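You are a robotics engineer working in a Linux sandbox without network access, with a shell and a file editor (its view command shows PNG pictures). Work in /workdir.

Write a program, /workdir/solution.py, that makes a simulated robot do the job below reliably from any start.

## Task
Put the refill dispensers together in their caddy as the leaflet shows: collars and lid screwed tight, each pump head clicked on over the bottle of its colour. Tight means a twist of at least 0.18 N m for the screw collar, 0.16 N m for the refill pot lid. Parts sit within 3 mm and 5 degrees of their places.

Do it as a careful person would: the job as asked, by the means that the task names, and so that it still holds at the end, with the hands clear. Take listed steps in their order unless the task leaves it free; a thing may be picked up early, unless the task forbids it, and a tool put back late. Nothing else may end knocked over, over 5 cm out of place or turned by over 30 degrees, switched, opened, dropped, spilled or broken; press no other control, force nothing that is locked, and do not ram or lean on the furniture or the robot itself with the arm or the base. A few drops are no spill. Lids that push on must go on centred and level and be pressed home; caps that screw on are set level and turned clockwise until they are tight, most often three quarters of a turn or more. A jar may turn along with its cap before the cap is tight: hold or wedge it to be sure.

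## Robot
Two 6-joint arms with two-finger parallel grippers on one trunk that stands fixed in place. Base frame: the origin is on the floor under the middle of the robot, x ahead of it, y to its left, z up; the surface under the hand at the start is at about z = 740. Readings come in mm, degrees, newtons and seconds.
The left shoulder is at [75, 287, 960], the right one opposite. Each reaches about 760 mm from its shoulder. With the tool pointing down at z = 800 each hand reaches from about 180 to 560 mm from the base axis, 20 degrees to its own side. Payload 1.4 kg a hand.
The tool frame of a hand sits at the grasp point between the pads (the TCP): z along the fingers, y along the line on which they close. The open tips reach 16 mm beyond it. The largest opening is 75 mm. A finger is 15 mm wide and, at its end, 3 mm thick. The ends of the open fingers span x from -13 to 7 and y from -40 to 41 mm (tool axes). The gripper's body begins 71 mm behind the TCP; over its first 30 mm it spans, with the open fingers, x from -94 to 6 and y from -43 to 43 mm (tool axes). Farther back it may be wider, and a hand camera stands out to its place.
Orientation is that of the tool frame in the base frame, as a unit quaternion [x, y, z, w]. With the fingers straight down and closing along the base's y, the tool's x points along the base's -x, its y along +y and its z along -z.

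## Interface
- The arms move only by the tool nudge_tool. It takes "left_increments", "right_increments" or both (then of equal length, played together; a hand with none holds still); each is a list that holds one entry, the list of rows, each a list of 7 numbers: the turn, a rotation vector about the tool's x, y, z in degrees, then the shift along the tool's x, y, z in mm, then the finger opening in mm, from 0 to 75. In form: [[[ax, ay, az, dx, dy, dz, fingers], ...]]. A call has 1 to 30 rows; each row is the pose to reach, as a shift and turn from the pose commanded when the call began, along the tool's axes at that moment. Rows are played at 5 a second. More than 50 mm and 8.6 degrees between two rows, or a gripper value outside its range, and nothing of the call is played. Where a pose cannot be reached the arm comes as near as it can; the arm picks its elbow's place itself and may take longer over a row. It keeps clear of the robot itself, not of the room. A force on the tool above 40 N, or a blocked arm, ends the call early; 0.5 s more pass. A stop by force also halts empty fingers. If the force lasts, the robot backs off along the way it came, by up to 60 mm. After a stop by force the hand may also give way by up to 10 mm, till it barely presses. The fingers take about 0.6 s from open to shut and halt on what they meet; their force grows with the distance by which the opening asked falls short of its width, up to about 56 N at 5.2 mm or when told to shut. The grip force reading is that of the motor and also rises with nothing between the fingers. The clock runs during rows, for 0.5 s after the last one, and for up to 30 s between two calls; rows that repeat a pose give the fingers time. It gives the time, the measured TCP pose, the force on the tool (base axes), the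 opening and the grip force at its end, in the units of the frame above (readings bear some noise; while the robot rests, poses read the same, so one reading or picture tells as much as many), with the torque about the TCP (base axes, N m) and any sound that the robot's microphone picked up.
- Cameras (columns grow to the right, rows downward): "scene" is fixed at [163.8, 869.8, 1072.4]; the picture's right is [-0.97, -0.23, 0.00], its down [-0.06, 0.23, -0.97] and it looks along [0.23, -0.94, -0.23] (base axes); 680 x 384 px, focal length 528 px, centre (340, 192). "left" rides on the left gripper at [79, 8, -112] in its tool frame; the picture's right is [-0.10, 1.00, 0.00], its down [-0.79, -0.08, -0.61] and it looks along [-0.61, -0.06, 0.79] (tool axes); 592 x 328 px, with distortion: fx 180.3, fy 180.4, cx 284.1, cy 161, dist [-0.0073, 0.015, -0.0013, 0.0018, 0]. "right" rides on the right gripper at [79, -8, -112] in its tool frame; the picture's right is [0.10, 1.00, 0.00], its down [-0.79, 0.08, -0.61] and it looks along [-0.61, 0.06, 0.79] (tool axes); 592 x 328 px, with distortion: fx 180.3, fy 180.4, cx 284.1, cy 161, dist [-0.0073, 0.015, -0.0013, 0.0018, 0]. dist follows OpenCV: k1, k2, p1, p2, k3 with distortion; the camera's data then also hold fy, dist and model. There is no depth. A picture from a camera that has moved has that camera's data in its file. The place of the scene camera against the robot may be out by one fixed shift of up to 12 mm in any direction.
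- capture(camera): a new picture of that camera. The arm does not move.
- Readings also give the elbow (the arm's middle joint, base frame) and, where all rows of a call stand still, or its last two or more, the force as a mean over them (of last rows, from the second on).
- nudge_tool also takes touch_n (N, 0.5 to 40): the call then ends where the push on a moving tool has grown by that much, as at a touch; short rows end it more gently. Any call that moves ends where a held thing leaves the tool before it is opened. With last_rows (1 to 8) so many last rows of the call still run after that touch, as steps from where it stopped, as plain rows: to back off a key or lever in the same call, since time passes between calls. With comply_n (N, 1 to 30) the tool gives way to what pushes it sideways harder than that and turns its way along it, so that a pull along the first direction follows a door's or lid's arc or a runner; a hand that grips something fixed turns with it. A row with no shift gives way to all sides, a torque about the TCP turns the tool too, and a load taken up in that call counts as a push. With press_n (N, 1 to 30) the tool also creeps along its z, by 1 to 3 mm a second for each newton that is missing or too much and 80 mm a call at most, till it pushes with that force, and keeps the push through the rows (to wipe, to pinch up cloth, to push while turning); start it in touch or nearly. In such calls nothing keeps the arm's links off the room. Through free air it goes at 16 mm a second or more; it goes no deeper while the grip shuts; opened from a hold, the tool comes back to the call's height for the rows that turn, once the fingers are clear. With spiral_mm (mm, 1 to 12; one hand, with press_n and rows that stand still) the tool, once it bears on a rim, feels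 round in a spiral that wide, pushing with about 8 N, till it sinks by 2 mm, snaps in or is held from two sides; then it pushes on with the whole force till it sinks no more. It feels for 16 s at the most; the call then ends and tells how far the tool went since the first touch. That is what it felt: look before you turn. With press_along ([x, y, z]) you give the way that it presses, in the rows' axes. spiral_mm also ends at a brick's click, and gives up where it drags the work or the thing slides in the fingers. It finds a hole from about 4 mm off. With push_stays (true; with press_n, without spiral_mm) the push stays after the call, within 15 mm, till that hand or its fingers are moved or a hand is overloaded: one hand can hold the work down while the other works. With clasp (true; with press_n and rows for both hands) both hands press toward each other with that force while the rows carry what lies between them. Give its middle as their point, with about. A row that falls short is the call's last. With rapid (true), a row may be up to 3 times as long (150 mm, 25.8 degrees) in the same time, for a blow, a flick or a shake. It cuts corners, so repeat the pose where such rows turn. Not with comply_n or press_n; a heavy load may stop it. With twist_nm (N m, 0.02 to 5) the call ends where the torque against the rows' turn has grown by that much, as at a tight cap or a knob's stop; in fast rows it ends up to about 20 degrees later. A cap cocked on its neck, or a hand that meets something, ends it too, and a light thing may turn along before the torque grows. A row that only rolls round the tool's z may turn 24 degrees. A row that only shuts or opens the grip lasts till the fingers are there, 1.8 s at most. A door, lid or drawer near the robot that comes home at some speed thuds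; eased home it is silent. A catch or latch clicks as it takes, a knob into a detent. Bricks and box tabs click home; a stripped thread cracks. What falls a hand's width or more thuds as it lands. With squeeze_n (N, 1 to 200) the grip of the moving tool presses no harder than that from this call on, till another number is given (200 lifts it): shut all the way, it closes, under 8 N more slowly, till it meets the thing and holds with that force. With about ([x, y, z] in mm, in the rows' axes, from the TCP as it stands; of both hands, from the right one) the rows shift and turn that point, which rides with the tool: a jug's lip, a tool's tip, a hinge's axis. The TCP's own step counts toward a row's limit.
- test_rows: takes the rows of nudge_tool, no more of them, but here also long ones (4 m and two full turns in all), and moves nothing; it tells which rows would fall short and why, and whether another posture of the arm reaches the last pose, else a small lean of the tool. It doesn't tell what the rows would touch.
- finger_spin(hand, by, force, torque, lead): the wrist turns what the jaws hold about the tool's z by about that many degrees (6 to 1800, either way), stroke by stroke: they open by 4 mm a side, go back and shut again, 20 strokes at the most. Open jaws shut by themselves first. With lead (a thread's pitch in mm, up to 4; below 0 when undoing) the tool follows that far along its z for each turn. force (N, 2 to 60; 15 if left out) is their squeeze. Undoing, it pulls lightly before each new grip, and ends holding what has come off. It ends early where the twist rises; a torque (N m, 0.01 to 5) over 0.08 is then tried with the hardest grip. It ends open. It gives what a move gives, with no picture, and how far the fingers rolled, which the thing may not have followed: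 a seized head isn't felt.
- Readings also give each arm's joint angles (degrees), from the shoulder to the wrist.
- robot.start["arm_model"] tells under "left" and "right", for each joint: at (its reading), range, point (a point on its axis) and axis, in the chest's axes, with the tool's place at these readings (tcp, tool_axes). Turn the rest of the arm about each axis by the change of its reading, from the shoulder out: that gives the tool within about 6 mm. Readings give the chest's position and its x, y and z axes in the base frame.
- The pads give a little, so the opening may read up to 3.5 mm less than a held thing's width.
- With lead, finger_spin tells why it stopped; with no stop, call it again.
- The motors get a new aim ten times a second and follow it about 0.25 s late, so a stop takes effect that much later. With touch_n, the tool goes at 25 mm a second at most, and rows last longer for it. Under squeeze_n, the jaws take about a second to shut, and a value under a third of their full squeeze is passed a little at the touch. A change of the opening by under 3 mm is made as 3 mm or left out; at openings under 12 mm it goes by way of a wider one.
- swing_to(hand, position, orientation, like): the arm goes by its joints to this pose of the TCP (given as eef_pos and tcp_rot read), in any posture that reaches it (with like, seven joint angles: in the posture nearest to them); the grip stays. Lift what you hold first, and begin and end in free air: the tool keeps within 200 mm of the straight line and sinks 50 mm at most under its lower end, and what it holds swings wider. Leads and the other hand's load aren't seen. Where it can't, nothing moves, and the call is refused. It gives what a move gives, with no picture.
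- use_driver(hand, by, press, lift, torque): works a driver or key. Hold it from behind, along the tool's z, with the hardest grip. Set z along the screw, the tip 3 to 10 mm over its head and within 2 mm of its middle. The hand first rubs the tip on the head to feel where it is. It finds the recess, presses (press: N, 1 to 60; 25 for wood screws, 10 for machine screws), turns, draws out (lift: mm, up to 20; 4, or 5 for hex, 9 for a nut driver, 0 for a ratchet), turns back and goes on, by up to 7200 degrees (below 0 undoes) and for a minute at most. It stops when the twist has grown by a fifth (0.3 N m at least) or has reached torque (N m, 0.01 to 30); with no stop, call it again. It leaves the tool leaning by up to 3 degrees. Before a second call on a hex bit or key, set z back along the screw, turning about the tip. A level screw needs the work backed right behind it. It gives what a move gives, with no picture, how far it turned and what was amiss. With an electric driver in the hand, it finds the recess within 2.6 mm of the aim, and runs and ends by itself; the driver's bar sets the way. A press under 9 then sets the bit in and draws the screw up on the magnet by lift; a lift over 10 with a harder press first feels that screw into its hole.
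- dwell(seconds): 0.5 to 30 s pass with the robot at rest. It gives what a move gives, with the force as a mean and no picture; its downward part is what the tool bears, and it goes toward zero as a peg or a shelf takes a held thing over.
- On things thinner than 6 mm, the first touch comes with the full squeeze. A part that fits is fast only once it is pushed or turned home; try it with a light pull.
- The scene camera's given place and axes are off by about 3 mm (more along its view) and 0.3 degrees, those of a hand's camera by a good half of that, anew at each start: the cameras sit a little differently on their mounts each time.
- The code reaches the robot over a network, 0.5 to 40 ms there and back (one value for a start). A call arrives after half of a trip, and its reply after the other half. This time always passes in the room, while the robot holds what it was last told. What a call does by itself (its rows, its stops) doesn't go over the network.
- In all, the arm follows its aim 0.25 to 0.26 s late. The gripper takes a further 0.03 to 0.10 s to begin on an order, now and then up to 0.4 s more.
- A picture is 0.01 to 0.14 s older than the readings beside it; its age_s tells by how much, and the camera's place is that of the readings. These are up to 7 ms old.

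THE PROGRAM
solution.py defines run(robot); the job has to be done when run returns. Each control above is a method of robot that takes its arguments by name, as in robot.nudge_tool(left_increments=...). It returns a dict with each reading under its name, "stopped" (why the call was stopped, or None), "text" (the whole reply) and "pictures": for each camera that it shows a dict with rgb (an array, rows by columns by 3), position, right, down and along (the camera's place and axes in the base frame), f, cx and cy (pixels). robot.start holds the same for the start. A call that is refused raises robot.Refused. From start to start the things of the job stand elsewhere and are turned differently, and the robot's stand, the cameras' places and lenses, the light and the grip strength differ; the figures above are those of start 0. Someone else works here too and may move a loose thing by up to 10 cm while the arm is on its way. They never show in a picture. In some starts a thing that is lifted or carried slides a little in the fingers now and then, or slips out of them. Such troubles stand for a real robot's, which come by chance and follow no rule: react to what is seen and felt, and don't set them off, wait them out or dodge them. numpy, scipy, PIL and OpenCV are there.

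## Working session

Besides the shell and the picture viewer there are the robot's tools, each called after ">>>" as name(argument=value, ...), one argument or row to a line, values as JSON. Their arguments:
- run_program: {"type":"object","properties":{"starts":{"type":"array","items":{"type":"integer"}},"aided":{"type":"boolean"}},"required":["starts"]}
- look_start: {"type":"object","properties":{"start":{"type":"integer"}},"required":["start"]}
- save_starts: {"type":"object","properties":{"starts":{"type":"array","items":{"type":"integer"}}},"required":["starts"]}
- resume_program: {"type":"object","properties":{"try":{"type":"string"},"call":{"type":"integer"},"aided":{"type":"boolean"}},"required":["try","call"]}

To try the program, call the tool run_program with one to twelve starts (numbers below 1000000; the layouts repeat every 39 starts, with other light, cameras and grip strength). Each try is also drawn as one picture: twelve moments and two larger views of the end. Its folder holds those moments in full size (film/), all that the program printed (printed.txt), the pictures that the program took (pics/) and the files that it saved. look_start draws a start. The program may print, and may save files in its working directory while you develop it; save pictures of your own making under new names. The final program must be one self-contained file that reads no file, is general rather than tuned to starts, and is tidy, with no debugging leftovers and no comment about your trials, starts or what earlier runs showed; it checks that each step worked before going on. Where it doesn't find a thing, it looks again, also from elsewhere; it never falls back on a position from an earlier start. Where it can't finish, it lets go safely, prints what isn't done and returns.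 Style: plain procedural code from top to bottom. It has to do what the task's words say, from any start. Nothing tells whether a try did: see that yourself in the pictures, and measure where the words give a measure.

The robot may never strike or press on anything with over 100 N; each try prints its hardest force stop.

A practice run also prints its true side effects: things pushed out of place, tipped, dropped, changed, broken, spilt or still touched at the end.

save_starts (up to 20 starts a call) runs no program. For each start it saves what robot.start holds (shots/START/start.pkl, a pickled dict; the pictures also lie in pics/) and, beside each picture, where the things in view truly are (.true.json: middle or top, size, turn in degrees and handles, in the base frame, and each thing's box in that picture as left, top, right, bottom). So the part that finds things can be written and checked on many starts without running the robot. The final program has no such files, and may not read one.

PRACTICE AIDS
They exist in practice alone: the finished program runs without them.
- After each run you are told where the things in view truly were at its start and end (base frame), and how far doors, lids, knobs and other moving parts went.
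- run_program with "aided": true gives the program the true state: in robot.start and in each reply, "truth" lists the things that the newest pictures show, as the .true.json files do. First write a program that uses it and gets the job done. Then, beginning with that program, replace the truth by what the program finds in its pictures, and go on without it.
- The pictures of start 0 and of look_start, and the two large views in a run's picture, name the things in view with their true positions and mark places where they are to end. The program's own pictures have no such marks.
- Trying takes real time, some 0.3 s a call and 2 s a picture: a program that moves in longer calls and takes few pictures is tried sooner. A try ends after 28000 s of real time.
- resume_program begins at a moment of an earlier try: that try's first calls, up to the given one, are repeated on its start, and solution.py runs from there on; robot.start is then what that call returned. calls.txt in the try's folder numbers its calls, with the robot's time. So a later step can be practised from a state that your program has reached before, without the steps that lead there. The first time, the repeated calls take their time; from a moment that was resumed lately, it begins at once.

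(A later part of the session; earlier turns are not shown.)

View /workdir/tmp/a.png

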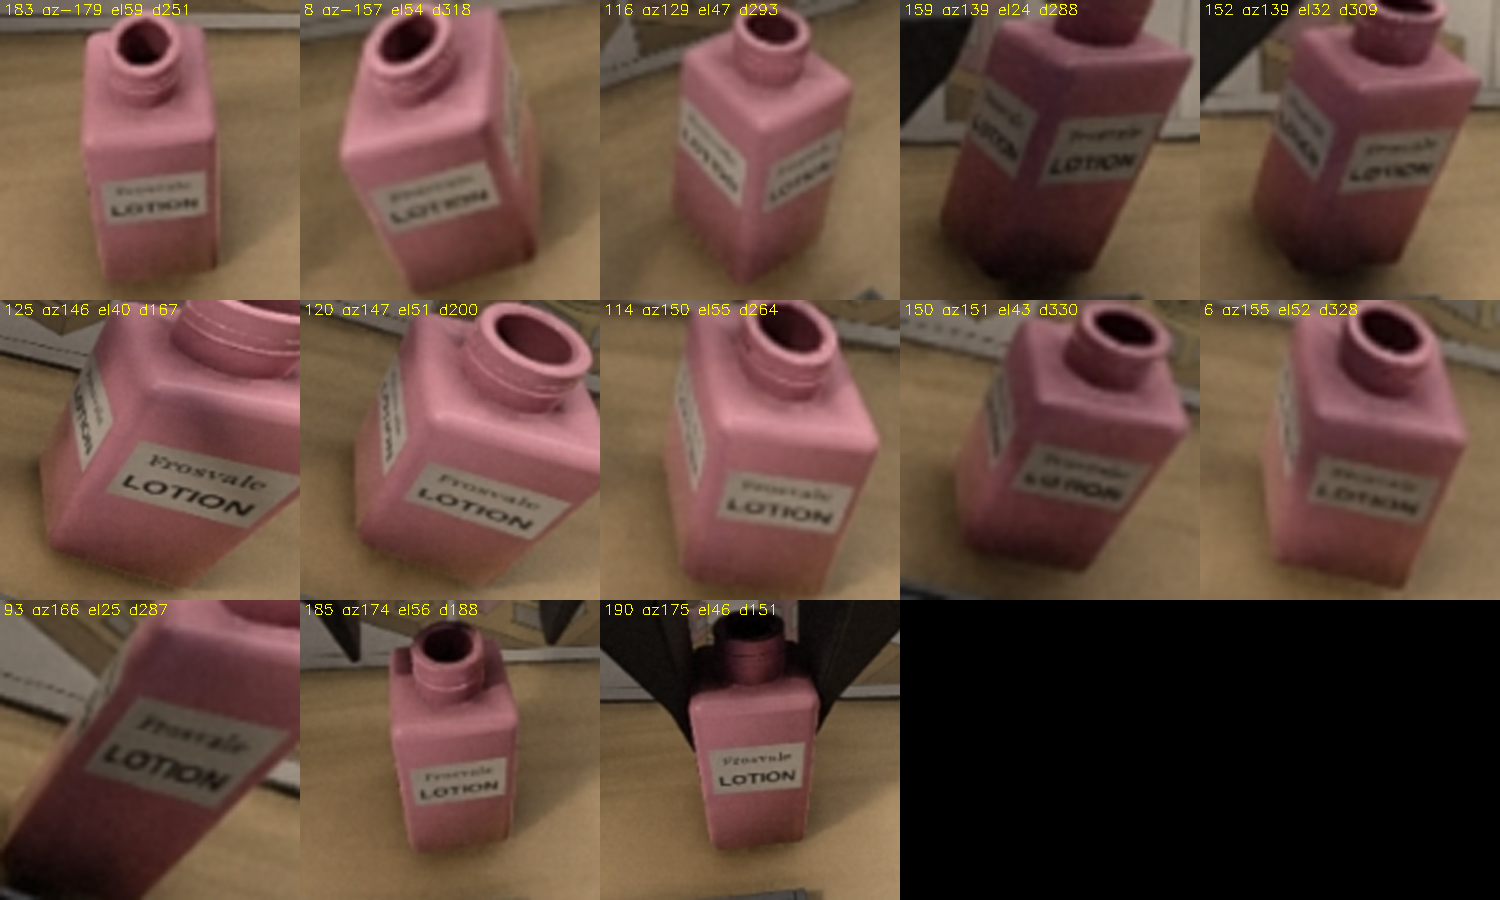

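View /workdir/tmp/b.png

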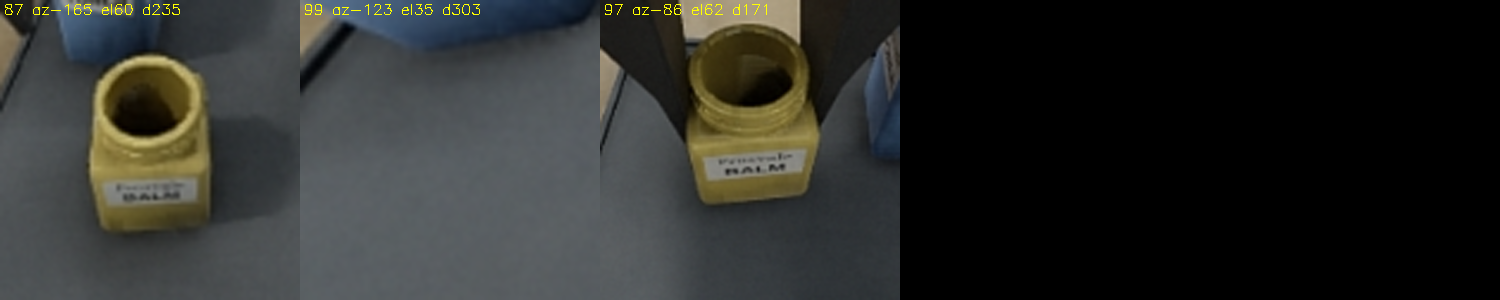

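```bash
cd /workdir; cat runs/052_start95/printed.txt | head; sed -n '/STEP the green bottle/,/STEP the blue bottle/p' runs/052_start95/full.txt | cut -c1-220 | head -70
```

```text
[168] the green bottle into its pocket: there is no free way
[170] getting clear: there is no place to put it
[399] a collar on the green bottle: it is not where it was
[836] All done.
[146] STEP the green bottle into its pocket
[148]   find bottle green [(0.85, 0.86, [510.0, 148.0], 0), (0.8, 0.87, [510.0, 148.0], 0), (0.8, 0.86, [510.0, 148.0], 0), (0.75, 0.87, [511.0, 147.0], 0), (0.73, 0.86, [510.0, 148.0], 0)]
[148]  plan bottle green [510.23 148.11 795.  ] 0 91 6 21 [((2.5), 'left', (180, (7.5), 0), (270, (7.5), 0), ([ 312.95, -133.23,  747.98]), 0)]
[150]   refit bottle 96 0.9 0.006 [ 0.73  0.49  0.01  0.03 -0.05  1.09]
[150]   refit bottle 96 0.89 0.006 [ 0.11  0.03  0.02  0.02 -0.06  0.3 ]
[152]   refit bottle 80 0.91 0.005 [-0.16  0.76  0.01  0.   -0.01 -0.11]
[152]   refit bottle 180 0.88 0.003 [ 0.16 -0.62 -0.23  0.02 -0.07 -0.31]
[156]   refit bottle 58 0.93 0.006 [ 0.9   0.22 -0.01 -0.02  0.02  0.05]
[156]   shut 39.4 [ 0.15  1.01  1.07 -0.08 -0.02 -0.04]
[158]   load bottle 76 0.86 0.008 [ 0.03 -0.01 -0.04 -0.07 -0.01  0.07] 39.4
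[160]   refit caddy 237 0.96 -0.0 [-0.23 -1.04 -0.03  0.02 -0.03  0.15]
[162]   load bottle 107 1.0 0.008 [ 2.01 -0.51 -2.49 -0.47 -1.91 -0.06] 39.4
[162]   refit caddy 236 0.95 0.001 [ 0.06  0.05  0.1   0.05 -0.02  0.01]
[168]   travel lacks inf
[168] the green bottle into its pocket: there is no free way
[170] getting clear: there is no place to put it
[194]   refit caddy 232 0.94 0.002 [ 0.02  0.17  0.15 -0.04  0.03 -0.17]
[196]   find bottle green [(0.69, 0.88, [304.0, 148.0], 0), (0.59, 0.89, [304.0, 145.0], 0), (0.6, 0.88, [304.0, 145.0], 0), (0.58, 0.88, [304.0, 147.0], 0), (0.56, 0.89, [304.0, 147.0], 0)]
[196]  plan bottle green [303.85 148.02 787.  ] 0 -178 31 21 [((2.5), 'left', (90, (15.0), 0), (180, (15.0), 0), ([ 312.78, -134.05,  748.15]), 0)]
[198]   refit bottle 130 0.84 0.008 [ -1.6    1.82   0.02   0.03  -0.01 -11.56]
[198]   refit bottle 130 0.83 0.008 [ 0.01  0.05  0.02  0.03 -0.01 -0.03]
[200]   refit bottle 129 0.82 0.004 [ 0.32 -0.32  0.02  0.   -0.02  0.16]
[200]   refit bottle 259 0.85 0.005 [-0.05  0.01 -0.15  0.02 -0.06 -0.09]
[203]   refit bottle 100 0.82 0.006 [ 1.1  -0.25  0.02 -0.    0.02  0.07]
[203]   shut 39.1 [-0.9   1.14 -0.58 -0.01 -0.15 -0.07]
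[205]   load bottle 100 0.79 0.004 [-0.    0.03 -0.03 -0.01 -0.02  0.12] 39.1
[207]   refit caddy 47 0.98 -0.001 [-0.85 -0.39 -0.07  0.01 -0.01 -0.09]
[209]   load bottle 100 0.91 0.011 [-0.21  0.2  -0.02  0.17  0.15  0.03] 39.1
[209]   refit caddy 48 0.92 -0.001 [ 0.15 -0.   -0.1   0.02 -0.01  0.03]
[212]   load bottle 100 0.92 0.009 [-0.08  0.11  0.01  0.1   0.05  0.  ] 39.1
[212]   refit caddy 45 0.99 -0.0 [ 0.32 -0.04 -0.02  0.01 -0.   -0.13]
[217]   hover [-0.05 -0.14 26.35  0.01  0.03  0.3 ]
[219]   touch [-0.35  1.69 12.75  0.44  0.12  0.09]
[220]   wiggle [-0.36  2.    7.32  0.78  0.29  0.  ]
[221]   down [-0.44  2.22 -0.85  0.28 -0.    0.01]
[225]   refit caddy 150 0.84 0.002 [-0.41  0.91  0.2  -0.02  0.01  0.07]
[225]   refit bottle 111 0.89 0.008 [-0.07 -0.14  0.03  0.01  0.01 -0.18]
[225]   refit bottle 111 0.89 0.008 [-0.07  0.1  -0.07  0.15  0.05 -0.31]
[225]   seat True [-0.07  0.1  -0.07  0.15  0.05 -0.31]
[225] == checkpoint 225 the blue bottle into its pocket 46
[225] STEP the blue bottle into its pocket
```

```bash
cd /workdir; cat dev/build.py; cat src/10_geometry.py src/20_shapes.py
```

```text
"""build.py [extra files...] : solution.py = src/*.py + extras"""
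import glob,sys
out=''.join(open(f).read().rstrip('\n')+'\n\n\n' for f in sorted(glob.glob('/workdir/src/*.py'))+sys.argv[1:]).rstrip('\n')+'\n'
compile(out,'solution.py','exec'); open('/workdir/solution.py','w').write(out); print(len(out.split('\n')),'lines')
"""Puts the refill dispensers together in their caddy.

Lengths are in mm and angles in degrees; poses are 4 x 4 matrices in the base frame.
"""
import functools
import itertools
from types import SimpleNamespace

import cv2
import numpy as np
from scipy.linalg import block_diag
from scipy.spatial.transform import Rotation

TABLE = 740.0
UP = np.array([0.0, 0.0, 1.0])
SIDE = {"left": 1.0, "right": -1.0}
JOINT_RANGE = np.array([[-148, 173], [-88, 118], [29, 175], [-88, 88], [2, 178], [-118, 118]], float)
TOOL_DOWN = np.diag([-1.0, 1.0, -1.0])
BACKLASH = np.array([0.12, 0.0, 0.0, 0.0, 0.05, 0.0])
FRICTION = np.array([0.14, 0.35, 0.17, 0.22, 0.22, 0.18])  # degrees by which a moving joint trails
STIFFNESS = np.array([1.35, 1.35, 1.35, 0.175, 0.175, 0.175])  # N m a degree
WRIST_TO_TCP = np.array([-44.0, 0.0, -166.3])

S = SimpleNamespace()  # the robot, its readings and calibration, and what is known of the things


class Mishap(Exception):
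    """A step has not gone as planned."""


def note(*words):
    pass


# ---------------------------------------------------------------- geometry and kinematics

def rot_x(a):
    c, s = np.cos(np.radians(a)), np.sin(np.radians(a))
    return np.array([[1, 0, 0], [0, c, -s], [0, s, c]])


def rot_y(a):
    c, s = np.cos(np.radians(a)), np.sin(np.radians(a))
    return np.array([[c, 0, s], [0, 1, 0], [-s, 0, c]])


def rot_z(a):
    c, s = np.cos(np.radians(a)), np.sin(np.radians(a))
    return np.array([[c, -s, 0], [s, c, 0], [0, 0, 1]])


def rot(vector):
    return cv2.Rodrigues(np.radians(np.asarray(vector, float)))[0]


def rot_vector(R):
    return Rotation.from_matrix(R).as_rotvec(degrees=True)


def pose(position, R=np.eye(3)):
    T = np.eye(4)
    T[:3, :3], T[:3, 3] = R, position
    return T


def inverse(T):
    return pose(-T[:3, 3] @ T[:3, :3], T[:3, :3].T)


def apply(T, points):
    return np.asarray(points, float) @ T[:3, :3].T + T[:3, 3]


def moved(T, step):
    """T shifted by step[:3] and turned about its own origin by step[3:], along the outer axes."""
    return pose(T[:3, 3] + step[:3], rot(step[3:]) @ T[:3, :3])


def difference(A, B):
    """The step that takes B to A."""
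    return np.r_[A[:3, 3] - B[:3, 3], rot_vector(A[:3, :3] @ B[:3, :3].T)]


def raised(T, height):
    return pose(T[:3, 3] + UP * height, T[:3, :3])


def turned(T, centre, vector):
    R = rot(vector)
    return pose(centre + R @ (T[:3, 3] - centre), R @ T[:3, :3])


def unit(v):
    return v / np.maximum(np.linalg.norm(v, axis=-1, keepdims=True), 1e-9)


def wrap(angle, period=360.0):
    return (angle + period / 2) % period - period / 2


def bearing(v):
    return np.degrees(np.arctan2(v[1], v[0]))


def heading(angle):
    return rot_z(angle)[:, 0]


def tilt_of(T):
    return np.degrees(np.arccos(np.clip(T[2, 2], -1, 1)))


def tool_axes(yaw, pitch=0.0, roll=0.0):
    """Fingers down with the camera behind them as seen along yaw; pitch swings them forward."""
    return rot_z(yaw) @ rot_y(-pitch) @ rot_x(roll) @ TOOL_DOWN


def shoulder(hand):
    return np.array([60.0, 300.0 * SIDE[hand], 960.0])


def arm_chain(hand, q):
    """The tool's pose, and a point on each joint's axis with the direction of that axis."""
    s = SIDE[hand]
    R1 = rot_z(-s * q[0])
    R2 = R1 @ rot_y(q[1])
    R3 = R2 @ rot_y(q[2] - 90)
    R4 = R3 @ rot_y(q[3] - 90)
    R5 = R4 @ rot_x(s * (q[4] - 90))
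    R6 = R5 @ rot_z(s * q[5])
    points = np.cumsum([shoulder(hand), R1 @ [20, 0, 0], R2 @ [0, 0, 264], R3 @ [245, 0, 60],
                        R4 @ [0, 0, -74], [0, 0, 0]], axis=0)
    axes = np.array([-s * UP, R1[:, 1], R1[:, 1], R1[:, 1], s * R4[:, 0], s * R5[:, 2]])
    return pose(points[5] + R6 @ WRIST_TO_TCP, R6 @ TOOL_DOWN), points, axes


def forward(hand, q):
    return arm_chain(hand, q)[0]


def jacobian(hand, q, point=None):
    """The step of the tool, or of a point that rides with it, for one degree of each joint."""
    T, points, axes = arm_chain(hand, q)
    lever = (T[:3, 3] if point is None else point) - points
    return np.vstack([np.radians(np.cross(axes, lever)).T, axes.T])


def joints_for(hand, T):
    """The joint angles for a tool pose, or None where it is too far away."""
    s = SIDE[hand]
    R6 = T[:3, :3] @ TOOL_DOWN
    wrist = T[:3, 3] - R6 @ WRIST_TO_TCP - shoulder(hand)
    azimuth = bearing(wrist)
    M = rot_z(-azimuth) @ R6
    pitch = np.arctan2(M[0, 2], M[2, 2])
    x = np.hypot(wrist[0], wrist[1]) - 20 + 74 * np.sin(pitch)
    z = wrist[2] + 74 * np.cos(pitch)
    upper, fore = 264.0, np.hypot(245, 60)
    cosine = (x * x + z * z - upper ** 2 - fore ** 2) / (2 * upper * fore)
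    if abs(cosine) > 1:
        return None
    bend = np.arccos(cosine)
    lift = np.arctan2(x, z) - np.arctan2(fore * np.sin(bend), upper + fore * cosine)
    elbow = bend + np.arctan2(60, 245)
    q = np.degrees([0, lift, elbow, pitch - lift - elbow + np.pi,
                    np.pi / 2 - s * np.arcsin(np.clip(M[1, 2], -1, 1)), s * np.arctan2(M[1, 0], M[1, 1])])
    q[0] = -s * azimuth
    return q


def sag(q):
    """How far the wrist gives way under the hand's weight."""
    return np.array([0, 0, 0, np.sin(np.radians(q[1:4].sum())), 0.35 * np.cos(np.radians(q[4])), 0])


def tool_at(hand, q):
    """Where the tool truly is at these joint readings."""
    return S.stand[hand] @ forward(hand, q + sag(q) + S.zero[hand]) @ S.flange[hand]


def joints_at(hand, T):
    """The joint readings at which the tool truly is at this pose, or None."""
    q = joints_for(hand, inverse(S.stand[hand]) @ T @ inverse(S.flange[hand]))
    return None if q is None else q - S.zero[hand] - sag(q - S.zero[hand])


def joint_room(q):
    """How many degrees the joint nearest to its end has left."""
    return -90.0 if q is None else min((q - JOINT_RANGE[:, 0]).min(), (JOINT_RANGE[:, 1] - q).min())


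# ---------------------------------------------------------------- shapes

def box(x, y, z0, z1, cx=0.0, cy=0.0):
    return False, np.array([cx - x, cy - y, z0], float), np.array([cx + x, cy + y, z1], float)


def drum(radius, z0, z1):
    return True, np.array([-radius, -radius, z0], float), np.array([radius, radius, z1], float)


JARS = ("bottle", "pot")
POCKETS = (-93.0, -31.0, 31.0, 93.0)
POCKET_HALF = 20.55
POCKET_FLOOR = 8.0
CADDY_TOP = 30.0
BOARD_TOP = 8.0
BOARD_RIM = 11.0
RACK_Y = 65.0
RACK_HOLES = (-70.0, 0.0, 70.0)

# Each thing's origin is the middle of its foot. The caddy's logo and a head's nozzle face -y.
SOLIDS = {
    "caddy": [box(128, 38, 0, CADDY_TOP)],
    "bottle": [box(20, 20, 0, 80), drum(11.2, 80, 94)],
    "pot": [box(20, 20, 0, 45), drum(18, 45, 56)],
    "lid": [drum(21.7, 0, 16)],
    "collar": [drum(15, 0, 17)],
    "head": [drum(9, 0, 18), box(3, 9, 11.5, 16, cy=-17)],
    "insert": [drum(2, 0, 62), drum(6.5, 62, 80), drum(11.2, 80, 82.3), drum(6, 82.3, 97), drum(3, 97, 108.8)],
    "tray": [box(110, 100, 0, 8)],
    "board": [box(115, 110, 0, 8)],
    "rack": [box(100, 15, 84, 90), box(3, 15, 0, 84, cx=-97), box(3, 15, 0, 84, cx=97)],
    "bay": [box(100, 15, 0, 84)],  # the room under the rack's top
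    "leaflet": [box(212, 100, low, low + 60, cy=100 + 0.35 * low) for low in range(0, 300, 60)],
    "wall": [box(600, 50, 0, 600, cy=50)],
    "cloth": [drum(30, 0, 60)],
    "shelf": [box(172, 440, 810, 897)],
}


@functools.lru_cache(None)
def extent(kind):
    """The middle and half size of the box round a kind of thing."""
    low, high = (pick([solid[i] for solid in SOLIDS[kind]], 0) for pick, i in ((np.min, 1), (np.max, 2)))
    return (low + high) / 2, (high - low) / 2


def edge_rows(points, along, first, second, radius, crease):
    """Edge samples: core point, direction, the two faces' normals, rounding, and whether the fold shows."""
    count = len(points)
    columns = [np.broadcast_to(v, (count, 3)) for v in (points, along, first, second)]
    return np.c_[np.hstack(columns), np.full(count, radius), np.full(count, crease)]


def spaced(a, b, gap):
    a, b = np.array(a, float), np.array(b, float)
    count = max(int(np.linalg.norm(b - a) / gap), 2)
    return a + np.linspace(0.1, 0.9, count)[:, None] * (b - a), unit(b - a)


def ring(radius, z, gap, face=1, wall=1, rounding=0.0, crease=True):
    """A round rim between a face that looks up or down and a wall that looks out or in."""
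    out = np.array([heading(a) for a in np.linspace(0, 360, int(2 * np.pi * radius / gap), endpoint=False)])
    core = (radius - wall * rounding) * out + (z - face * rounding) * UP
    return edge_rows(core, np.cross(UP, out), face * UP, wall * out, rounding, crease)


def flanks(radius, z0, z1, gap):
    points, along = spaced((0, 0, z0), (0, 0, z1), gap)
    return np.vstack([edge_rows(points, along, 0.0, 0.0, side * radius, False) for side in (-1, 1)])


def frame(x, y, z, gap, cx=0.0, cy=0.0, face=1, wall=1, rounding=0.0, crease=True):
    """A square rim, as ring gives a round one."""
    rows = []
    for turn, reach, half in ((0, x, y), (90, y, x), (180, x, y), (270, y, x)):
        out, across = heading(turn), heading(turn + 90) * (half - rounding)
        middle = [cx, cy, z - face * rounding] + out * (reach - wall * rounding)
        rows.append(edge_rows(*spaced(middle - across, middle + across, gap), face * UP, wall * out, rounding, crease))
    return np.vstack(rows)


def posts(x, y, z0, z1, gap, rounding=0.0):
    """The four upright edges of a box."""
    rows = []
    for first, second in itertools.product(map(heading, (0, 180)), map(heading, (90, 270))):
        corner = (x - rounding) * first + (y - rounding) * second
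        rows.append(edge_rows(*spaced(corner + UP * z0, corner + UP * z1, gap), first, second, rounding, False))
    return np.vstack(rows)


def jar(shoulder_z, top, neck, mouth, label, foot=1.8, rounding=5):
    rows = [frame(20, 20, shoulder_z, 4, rounding=rounding, crease=False),
            frame(20, 20, foot, 3, face=-1, rounding=rounding, crease=False), posts(20, 20, foot, shoulder_z, 4, rounding),
            ring(neck, top, 3, crease=False), ring(mouth, top, 2.5, wall=-1), flanks(neck, shoulder_z + 1, top - 1, 3)]
    half, low, high = label
    for turn in range(0, 360, 90):
        out, across = heading(turn), heading(turn + 90)
        corners = [20 * out + a * across + z * UP for a, z in ((-half, low), (half, low), (half, high), (-half, high))]
        rows += [edge_rows(*spaced(corners[i - 1], corners[i], 3.5), out, out, 0.0, True) for i in range(4)]
    return np.vstack(rows)


def cap(radius, top, rounding, bore, gap):
    return np.vstack([ring(radius, top, gap, rounding=rounding, crease=False), flanks(radius, 1, top - 1, gap),
                      ring(radius, 0, gap, face=-1, crease=False), ring(bore, 0, 0.6 * gap, face=-1, wall=-1)])


EDGES = {
    "caddy": np.vstack([frame(POCKET_HALF, POCKET_HALF, CADDY_TOP, 6, cx, wall=-1) for cx in POCKETS]
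                       + [frame(128, 38, CADDY_TOP, 9)]),
    "tray": frame(110, 100, BOARD_TOP, 12, crease=False),
    "board": frame(115, 110, BOARD_TOP, 12, crease=False),
    "rack": np.vstack([frame(100, 15, 90, 5), posts(100, 15, 8, 86, 8)]),
    "bottle": jar(79, 94, 11.1, 7.7, (15.45, 40.1, 62.1)),
    "pot": jar(45.3, 56, 17.8, 14.25, (15.5, 24.5, 41)),
    "lid": cap(21.7, 16, 0.5, 18.7, 3),
    "collar": np.vstack([cap(15, 17, 0.3, 12, 2.5), ring(6.25, 17, 1.5, wall=-1)]),
    "head": np.vstack([cap(9, 18, 2.5, 3.2, 1.8), frame(3, 8.5, 11.5, 1.6, cy=-17.5, face=-1, crease=False),
                       frame(3, 8.5, 16, 1.6, cy=-17.5, crease=False)]),
    "insert": np.vstack([flanks(2, 0, 58, 7), flanks(6.5, 62, 80, 3), flanks(5.9, 82, 97, 2.5), flanks(2.9, 97, 108.8, 2.5),
                         ring(2, 0, 0.5, face=-1, crease=False), ring(6.5, 62, 1.5, face=-1, rounding=1, crease=False),
                         ring(11.25, 81.3, 2.5, face=-1, crease=False), ring(11.25, 82.3, 2.5, crease=False),
                         ring(5.9, 97, 2, crease=False), ring(2.9, 108.8, 1.5, rounding=0.5, crease=False)]),
}
# By what share blur and shine may make a thing look larger or smaller than it is.
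SWELL = {"bottle": 0.015, "pot": 0.015, "lid": 0.02, "collar": 0.03, "head": 0.04, "insert": 0.02, "caddy": 0.002, "rack": 0.002}


def outline(kind, eye):
    """Points and directions of the edges that a thing shows to an eye, all in the thing's frame."""
    core, along, first, second, rest = np.split(EDGES[kind], [3, 6, 9, 12], axis=1)
    ray = unit(eye - core)
    facing = np.array([(first * ray).sum(1), (second * ray).sum(1)])
    aside, middle = unit(np.cross(along, ray)), first + second
    aside *= np.where((aside * middle).sum(1) < 0, -1, 1)[:, None]
    both = facing.min(0) > 0.12
    points = core + rest[:, :1] * np.where(both[:, None], unit(middle), aside)
    shown = np.where(both, rest[:, 1] > 0, (facing.max(0) > 0.12) | ~middle.any(1))
    return points, along, shown & ~is_hidden(eye, points, kind, -1.5)


def seat_pose(pocket, height):
    """The pose, in the caddy's frame, of a part that sits at a height in a pocket."""
    return pose([POCKETS[pocket], 0, POCKET_FLOOR + height])


def is_hidden(eye, points, kind, grow):
    """Which points a thing, grown by a margin, hides from the eye; all in the thing's frame."""
    ray = points - eye
    ray = np.where(np.abs(ray) < 1e-9, 1e-9, ray)
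    hidden = np.zeros(len(points), bool)
    for is_round, low, high in SOLIDS[kind]:
        t0, t1 = (low - grow - eye) / ray, (high + grow - eye) / ray
        near, far = np.minimum(t0, t1).max(1), np.maximum(t0, t1).min(1)
        if is_round:
            a, b = (ray[:, :2] ** 2).sum(1), ray[:, :2] @ eye[:2]
            root = np.sqrt(np.maximum(b * b - a * (eye[:2] @ eye[:2] - (high[0] + grow) ** 2), 0))
            near, far = np.maximum(near, (-b - root) / a), np.minimum(far, (-b + root) / a)
        hidden |= (near < far) & (near < 1) & (far > 0)
    return hidden


def finger_corners(side, opening):
    """Two convex pieces of a finger in the tool frame: its tip and its root."""
    def level(z, front, thick):
        return [(x, side * (opening / 2 + t), z) for x, t in ((7, 0), (7, thick), (front, 0), (front, 3))]
    return (np.array(level(16, -6, 3) + level(-20, -42, 11)),
            np.array(level(-20, -42, 11) + level(-48, -74, 19) + level(-62, -94, 24) + level(-70, -94, 24)))
```

```bash
cd /workdir; cat src/30_vision.py src/35_colours.py src/40_motion.py
```

```text
# ---------------------------------------------------------------- pictures

def mount_of(hand):
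    s = SIDE[hand]
    right, along = unit(np.array([-0.0975 * s, 0.9952, 0])), unit(np.array([-0.6094, -0.0599 * s, 0.7906]))
    down = unit(np.cross(along, right))
    return pose([79.0, 7.7 * s, -112.3], np.c_[np.cross(down, along), down, along])


MOUNT = {hand: mount_of(hand) for hand in SIDE}


def camera_pose(view):
    return tool_at(view.hand, view.q) @ MOUNT[view.hand]


def project(lens, camera, points):
    """The pixels of points for a camera at that pose; what lies behind it lands outside the picture."""
    local = (points - camera[:3, 3]) @ camera[:3, :3]
    depth = np.maximum(local[..., 2], 1.0)
    x, y = local[..., 0] / depth, local[..., 1] / depth
    r2 = np.minimum(x * x + y * y, 5.0)
    k1, k2, p1, p2 = lens["dist"][:4]
    gain = 1 + r2 * (k1 + k2 * r2)
    u = x * gain + 2 * p1 * x * y + p2 * (r2 + 2 * x * x)
    v = y * gain + 2 * p2 * x * y + p1 * (r2 + 2 * y * y)
    return np.stack([lens["f"] * u + lens["cx"], lens["fy"] * v + lens["cy"]], -1) - 0.5


def free_of_gripper(hand, lens, opening):
    """The part of a hand's picture that its own gripper leaves free."""
    mask = np.full(lens["rgb"].shape[:2], 255, np.uint8)
    s, half = SIDE[hand], opening / 2
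    pieces = [*finger_corners(1, opening), *finger_corners(-1, opening),
              np.array(list(itertools.product((-90, 4), (-44, 44), (-72, -100)))),
              np.array(list(itertools.product((-75, -14), (-32, 32), (-100, -150)))),
              np.array(list(itertools.product((-26, 5), (s * (half - 31), s * (half + 20)), (-59, -72))))]
    for corners in pieces:
        pixels = project(lens, MOUNT[hand], corners)
        cv2.fillConvexPoly(mask, cv2.convexHull(np.round(pixels).astype(np.int32)), 0)
    return mask


def make_view(hand, lens, q, opening):
    bare = free_of_gripper(hand, lens, opening)
    view = SimpleNamespace(hand=hand, lens=lens, q=q, image=lens["rgb"].astype(np.float32), masks=None, vivid=None,
                           bare=bare, free=cv2.erode(bare, np.ones((7, 7), np.uint8), borderValue=0))
    view.camera = camera_pose(view)
    return view


def vivid(view):
    """The picture with colour and shade stressed, in which a coloured thing stands out even in shadow."""
    if view.vivid is None:
        light = np.log(view.image + 30)
        shade = light.mean(2, keepdims=True)
        view.vivid = np.dstack([190 * (light - shade), 110 * shade])
    return view.vivid


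def sample(image, pixels, method=cv2.INTER_LINEAR):
    grid = pixels.astype(np.float32).reshape(-1, pixels.shape[-2], 2)
    values = cv2.remap(image, grid, None, method)
    return values.reshape(pixels.shape[:-1] + image.shape[2:])


def top_view(view, z, xs, ys):
    """The picture laid on a level plane, rows along x and columns along y, and where it is valid."""
    grid = np.stack(np.broadcast_arrays(xs[:, None], ys[None, :], float(z)), -1)
    pixels = project(view.lens, view.camera, grid)
    steep = unit(view.camera[:3, 3] - grid)[..., 2] > 0.3
    return sample(view.image, pixels), (sample(view.free, pixels) == 255) & steep


def is_two_faced(kind, T):
    """Whether it is a collar on its side, whose two ends look too much alike to go by."""
    return kind == "collar" and abs(T[2, 2]) < 0.5


def visible_edges(view, thing, T, others):
    """Edge samples of a thing at pose T that the view shows: local points, pixels and normals.

    The caddy is seen together with the jars in it.
    """
    eye = apply(inverse(T), view.camera[:3, 3])
    riders = [other for other in others if other.seat and thing.kind == "caddy"]
    blinds = [(other, inverse(seat_pose(*other.seat)) if other in riders else inverse(other.T) @ T) for other in others]
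    bodies = [(thing, np.eye(4))] + [(jar, seat_pose(*jar.seat)) for jar in riders if jar.kind in JARS]
    edges = []
    for body, place in bodies:
        points, directions, shown = outline(body.kind, apply(inverse(place), eye))
        if is_two_faced(body.kind, T):
            shown &= np.hypot(points[:, 0], points[:, 1]) > 13
        points = apply(place, points)
        for other, into in blinds + [(thing, np.eye(4))]:
            if other is not body:
                shown &= ~is_hidden(apply(into, eye), apply(into, points), other.kind, 1.5)
        edges.append(np.c_[points, directions][shown])
    local, directions = np.split(np.vstack(edges), 2, axis=1)
    pixels = project(view.lens, view.camera, apply(T, local))
    along = unit(project(view.lens, view.camera, apply(T, local + directions)) - pixels)
    mask = view.bare if thing.kind == "head" else view.free
    seen = sample(mask, pixels) == 255 if len(local) else np.zeros(0, bool)
    return local[seen], pixels[seen], np.c_[-along[seen, 1], along[seen, 0]]


def nearest_edges(image, pixels, normals, reach):
    """How far along each normal the picture has an edge, and how strong it is."""
    steps = np.arange(-reach - 1, reach + 1.01, 0.5)
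    across = pixels[:, None] + steps[None, :, None] * normals[:, None]
    along = np.c_[normals[:, 1], -normals[:, 0]][:, None]
    profile = sum(sample(image, across + k * along, cv2.INTER_CUBIC) for k in (-1, 0, 1)) / 3
    slope = np.linalg.norm(profile[:, 3:] - profile[:, :-3], axis=2)
    places = (steps[3:] + steps[:-3]) / 2
    is_peak = (slope[:, 1:-1] >= slope[:, :-2]) & (slope[:, 1:-1] > slope[:, 2:])
    merit = is_peak * np.sqrt(slope[:, 1:-1]) * np.exp(-0.5 * (places[1:-1] / (0.8 * reach)) ** 2)
    row, k = np.arange(len(pixels)), merit.argmax(1) + 1
    a, b, c = slope[row, k - 1], slope[row, k], slope[row, k + 1]
    offset = places[k] + 0.5 * np.clip(0.5 * (a - c) / np.minimum(a - 2 * b + c, -1e-6), -0.5, 0.5)
    return offset, b * (merit.max(1) > 0)


def fit_edges(thing, T, views, spread, reaches=(3, 2, 2), others=(), swell=1e-4, about=None):
    """Moves pose T till the thing's edges lie on those of the views.

    spread limits the shifts and turns, which are those of the frame named about where there is one;
    swell limits the share by which blur may make the thing look larger or smaller.
    """
    prior, middle, size, freedoms = T, extent(thing.kind)[0], 0.0, np.eye(7)
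    if about is not None:
        freedoms = block_diag(about[:3, :3], about[:3, :3], 1)
        freedoms[:3, 3:6] = np.radians(np.cross(about[:3, :3].T, (T - about)[:3, 3])).T
    stiffness = np.linalg.inv(freedoms @ np.diag(np.r_[spread, swell] ** 2) @ freedoms.T)
    for reach in reaches:
        slopes, misses, weights = [np.zeros((0, 7))], [np.zeros(0)], [np.zeros(0)]
        for view in views:
            points, pixels, normals = visible_edges(view, thing, T, others)
            if len(points):
                points = points + size * (points - middle)
                pixels = project(view.lens, view.camera, apply(T, points))
                offset, strength = nearest_edges(vivid(view) if thing.kind == "head" else view.image, pixels, normals, reach)
                nudged = [apply(moved(T, 0.01 * e), points) for e in np.eye(6)] + [apply(T, points + 0.01 * (points - middle))]
                slopes.append(100 * ((project(view.lens, view.camera, np.array(nudged)) - pixels) * normals).sum(2).T)
                misses.append(offset)
                weights.append(np.clip(strength / 22, 0, 1) ** 2)
        A, miss, weight = np.vstack(slopes), np.concatenate(misses), np.concatenate(weights)
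        step, pull = np.zeros(7), stiffness @ np.r_[difference(prior, T), -size]
        for scale in (reach / 2, reach / 3, reach / 5, reach / 5):
            w = weight / (1 + ((miss - A @ step) / scale) ** 2) / 0.5 ** 2
            information = A.T @ (A * w[:, None])
            step = np.linalg.solve(information + stiffness, A.T @ (w * miss) + pull)
        T, size = moved(T, step[:6]), size + step[6]
    agree = (np.abs(miss - A @ step) < 0.8) * np.sqrt(weight)
    return SimpleNamespace(T=T, size=size, information=information[:6, :6], count=len(miss),
                           match=agree.sum() / max(len(miss), 1))


def caddy_guesses(view):
    """Level poses at which the view shows something like the row of dark pockets, best first."""
    step = 2.5
    xs, ys = np.arange(130, 720, step), np.arange(-400, 480, step)
    image, valid = top_view(view, TABLE + CADDY_TOP, xs, ys)
    wooden = cv2.blur((image[..., 0] > 1.2 * image[..., 2]).astype(np.float32), (3, 3)) > 0.8
    light = cv2.GaussianBlur(np.log(image.mean(2) + 8), (0, 0), 1.0)
    slope = np.stack(np.gradient(light), -1)
    slope *= (cv2.erode((valid & wooden).astype(np.uint8), np.ones((3, 3), np.uint8))
              / (np.linalg.norm(slope, axis=2) + 0.06))[..., None]
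    rims = np.vstack([frame(POCKET_HALF, POCKET_HALF, 0, 2.5, cx) for cx in POCKETS])
    guesses = []
    for yaw in range(0, 180, 4):
        R = rot_z(yaw)
        cells = np.round(rims[:, :3] @ R.T / step).astype(int) + 48
        outward = rims[:, 9:12] @ R.T
        score = 0
        for axis in range(2):
            kernel = np.zeros((97, 97), np.float32)
            np.add.at(kernel, (cells[:, 0], cells[:, 1]), outward[:, axis] / len(rims))
            score = score + cv2.filter2D(slope[..., axis], -1, kernel, borderType=cv2.BORDER_CONSTANT)
        for _ in range(3):
            i, j = np.unravel_index(score.argmax(), score.shape)
            guesses.append((score[i, j], pose([xs[i], ys[j], TABLE], R)))
            score[max(i - 10, 0):i + 11, max(j - 10, 0):j + 11] = 0
    guesses.sort(key=lambda guess: -guess[0])
    return guesses[:6]


# ---------------------------------------------------------------- colours

def tints(image):
    """Red against green, blue against green, and brightness, on a logarithmic scale."""
    light = np.log(image + 4.0)
    return np.stack([light[..., 0] - light[..., 1], light[..., 2] - light[..., 1], light[..., 1]], -1)


def learn_wood(views):
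    """Notes the tint of the table in each camera; all colours are told against it."""
    for hand in SIDE:
        tops = [top_view(view, TABLE, np.arange(260, 560, 8.0), np.arange(-450, 450, 8.0)) for view in views if view.hand == hand]
        pixels = tints(np.vstack([image[valid] for image, valid in tops]))
        warmth = pixels[:, 0] - pixels[:, 1]
        S.wood[hand] = np.median(pixels[np.abs(warmth - np.percentile(warmth, 60)) < 0.15], 0)


def colours(view):
    """A mask of the picture for each colour."""
    if view.masks is None:
        red, blue, light = np.moveaxis(tints(cv2.GaussianBlur(view.image, (0, 0), 0.7)) - S.wood[view.hand], -1, 0)
        masks = {"green": (red < -0.26) & (blue < 0.24) & (red + 0.4 * blue < -0.22),
                 "blue": (blue - red > 0.68) & (red < -0.24) & (blue > 0.36),
                 "pink": (red > 0.04) & (blue > 0.2),
                 "gold": (red > -0.24) & ((blue < -0.26) | (red + 0.3 * blue < -0.065) & (blue < 0.02 + 0.14 * (light > 0.3))),
                 "wood": (blue - red < 0.12) & (np.abs(red) < 0.15), "pale": blue - red > 0.14,
                 "white": (np.abs(red + 0.16) < 0.11) & (np.abs(blue - 0.31) < 0.14) & (light > -0.15)}
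        masks["gold"] = cv2.morphologyEx(masks["gold"].astype(np.uint8), cv2.MORPH_OPEN, np.ones((3, 3), np.uint8)) > 0
        view.masks = {name: mask & (light > -2.3) & (view.free > 0) for name, mask in masks.items()}
    return view.masks
# ---------------------------------------------------------------- moving

def read_pose(reply, hand):
    return pose(reply[hand + "_eef_pos"], Rotation.from_quat(reply[hand + "_tcp_rot"]).as_matrix())


def take(reply):
    """Keeps a reply's readings, and follows on which side of its backlash each joint lies."""
    S.reading = reply
    S.snapped |= "snap" in reply["text"]
    for hand in SIDE:
        q = np.delete(reply[hand + "_joint angles"], 2)
        J = jacobian(hand, q)
        weighted = J.T * [0.15, 0.15, 0.15, 0.6, 0.6, 0.6]
        q = q + np.linalg.solve(weighted @ J + np.eye(6), weighted @ difference(read_pose(reply, hand), forward(hand, q)))
        S.slack[hand] = np.clip(S.slack[hand] - (q - S.q.get(hand, q)), -BACKLASH, BACKLASH)
        S.q[hand] = q
    return reply


def call(control, **arguments):
    try:
        return take(getattr(S.robot, control)(**arguments))
    except S.robot.Refused as refusal:
        raise Mishap(f"the robot has refused: {refusal}") from None


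def tool(hand):
    return tool_at(hand, S.q[hand] + S.slack[hand])


def aim(hand):
    return tool_at(hand, S.aim[hand])


def width(hand):
    return S.reading[hand + "_width"]


def filled(hand, joints, shift=46.0, turn=8.2):
    """The joints from the aim on, with rows put in where a step is longer than this."""
    rows = [S.aim[hand]]
    for q in joints:
        step = difference(forward(hand, q), forward(hand, rows[-1]))
        count = int(max(np.linalg.norm(step[:3]) / shift, np.linalg.norm(step[3:]) / turn)) + 1
        rows += list(np.linspace(rows[-1], q, count + 1)[1:])
    return rows[1:]


def aim_here(hand):
    """Sets the robot's command, which is not known exactly after a call that ended early, to where the arm is."""
    S.aim[hand] = S.q[hand]
    T = forward(hand, S.aim[hand])
    call("swing_to", hand=hand, position=T[:3, 3].tolist(), orientation=Rotation.from_matrix(T[:3, :3]).as_quat().tolist(),
         like=S.reading[hand + "_joint angles"])
    note("  aim here", difference(forward(hand, S.q[hand]), T), width(hand))


def play(hand, joints, opening=None, wait=0, **options):
    """Runs the arm through a list of joint readings; tells whether a twist that was asked for stopped it.

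    The fingers go to their opening after so many rows as wait says.
    """
    joints, before = filled(hand, joints), S.opening[hand]
    S.opening[hand] = before if opening is None else float(opening)
    openings = [before] * wait + [S.opening[hand]] * len(joints)
    for first in range(0, len(joints), 30):
        back = inverse(forward(hand, S.aim[hand]))
        steps = [back @ forward(hand, q) for q in joints[first:first + 30]]
        rows = [[*rot_vector(D[:3, :3]).tolist(), *D[:3, 3].tolist(), fingers] for D, fingers in zip(steps, openings[first:])]
        reply = call("nudge_tool", **{hand + "_increments": [rows]}, **options)
        S.aim[hand] = joints[first:first + 30][-1]
        if reply["stopped"] or "out of reach" in reply["text"]:
            aim_here(hand)
            if not reply["stopped"]:
                raise Mishap("the arm has fallen short")
        if S.holding[hand] and width(hand) < S.holding[hand].grip_width - 7.5:
            raise Mishap("it has slipped")
        if reply["stopped"] and "twist_nm" not in options:
            raise Mishap("the arm has been stopped")
        if reply["stopped"]:
            return True
    return False


def check_way(hand):
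    """Makes sure that the hand, which should have moved through free air, is not held up."""
    lag = difference(forward(hand, S.q[hand]), forward(hand, S.aim[hand] - S.load[hand]))[:3]
    if np.linalg.norm(lag) > 10 and np.linalg.norm(S.reading[hand + "_wrist_force"]) > 7.5:
        raise Mishap("something is in the way")


def eased(count):
    """Shares of a way that begins and ends gently."""
    t = np.arange(1, count + 1) / count
    return t - 0.7 * np.sin(2 * np.pi * t) / (2 * np.pi)


def straight(hand, A, B, pace=30.0):
    """The joints along a straight way at up to pace mm a row, or None where it leaves the reach."""
    step = difference(B, A)
    count = int(np.ceil(1.7 * max(np.linalg.norm(step[:3]) / pace, np.linalg.norm(step[3:]) / 7.0, 0.1)))
    joints = [joints_at(hand, moved(A, share * step)) for share in eased(count)]
    return joints if min(map(joint_room, joints)) > np.clip(joint_room(joints_at(hand, A)) - 0.5, -1.8, 0) else None


def sweep(hand, a, b):
    """The joints from a to b, each turning evenly."""
    poses = [forward(hand, a + share * (b - a)) for share in np.linspace(0, 1, 7)]
    steps = np.array([difference(B, A) for A, B in zip(poses, poses[1:])])
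    rows = max(np.linalg.norm(steps[:, :3], axis=1).max() / 44, np.linalg.norm(steps[:, 3:], axis=1).max() / 8, 0.1)
    return [a + share * (b - a) for share in eased(int(np.ceil(1.7 * 6 * rows)))]


def go(hand, T, opening=None, pace=30.0, **options):
    joints = straight(hand, aim(hand), T, pace)
    if joints is None:
        raise Mishap("a pose is out of reach")
    return play(hand, joints + joints[-1:], opening, **options)


def set_fingers(hand, opening, **options):
    return play(hand, [S.aim[hand]] * 2, opening, **options)


def look(hand):
    lens = S.robot.capture(camera=hand)["pictures"][hand]
    for holder, thing in S.holding.items():
        if thing is not None:
            thing.T = tool(holder) @ thing.held
    return make_view(hand, lens, S.q[hand] + S.slack[hand], width(hand))


def begin(robot):
    S.robot, S.q, S.wood, S.things, S.working = robot, {}, {}, [], None
    S.front_known, S.snapped = False, False
    S.visited, S.failed = [], []  # the poses that this attempt at a step has gone to, and those of its failed attempts
    S.slack = {hand: np.zeros(6) for hand in SIDE}
    S.load = {hand: np.zeros(6) for hand in SIDE}
    S.zero = {hand: np.zeros(6) for hand in SIDE}
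    S.stand = {hand: np.eye(4) for hand in SIDE}
    S.flange = {hand: np.eye(4) for hand in SIDE}
    S.holding = {hand: None for hand in SIDE}
    take(robot.start)
    S.aim = dict(S.q)
    S.opening = {hand: 75.0 for hand in SIDE}


def lead_for(hand, q, force, point):
    """By how many degrees the aim has to lead the soft joints for a force at a point of the tool."""
    J = jacobian(hand, q + S.zero[hand], apply(forward(hand, q + S.zero[hand]), point))
    return np.degrees(J[:3].T @ force) / 1000 / STIFFNESS


def creep(hand, T, pace=4.0, bias=0.0):
    """A slow straight move from where the tool is, with friction and load made up for."""
    way = straight(hand, tool(hand), T, pace)
    if way is None:
        raise Mishap("a pose is out of reach")
    extra = (FRICTION + BACKLASH) * np.tanh((way[-1] - S.q[hand] - S.slack[hand]) / 0.12) + S.load[hand] + bias
    play(hand, [q + extra for q in way + way[-1:]])
    check_way(hand)


def settle(hand, T, tolerance=0.7, point=np.zeros(3), tries=7):
    """Creeps till a point that rides with the tool lies where pose T puts it, asking less with each try; gives the miss."""
    bias, before = np.zeros(6), 0.0
    for attempt in range(tries + 1):
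        miss = np.linalg.norm((apply(tool(hand), point) - apply(T, point)) * [1, 1, 0.5])
        if miss < tolerance + 0.3 * max(attempt - 2, 0) or attempt == tries or attempt > 3 and min(miss, before) > 3:
            return miss
        creep(hand, T, bias=bias)
        bias, before = np.clip(bias + 0.6 * (joints_at(hand, T) - S.q[hand] - S.slack[hand]), -0.5, 0.5), miss


def shift(hand, vector, pace=30.0, **options):
    """Moves the aim, and with it the tool, by a vector."""
    T = aim(hand)
    return go(hand, pose(T[:3, 3] + vector, T[:3, :3]), pace=pace, **options)
```

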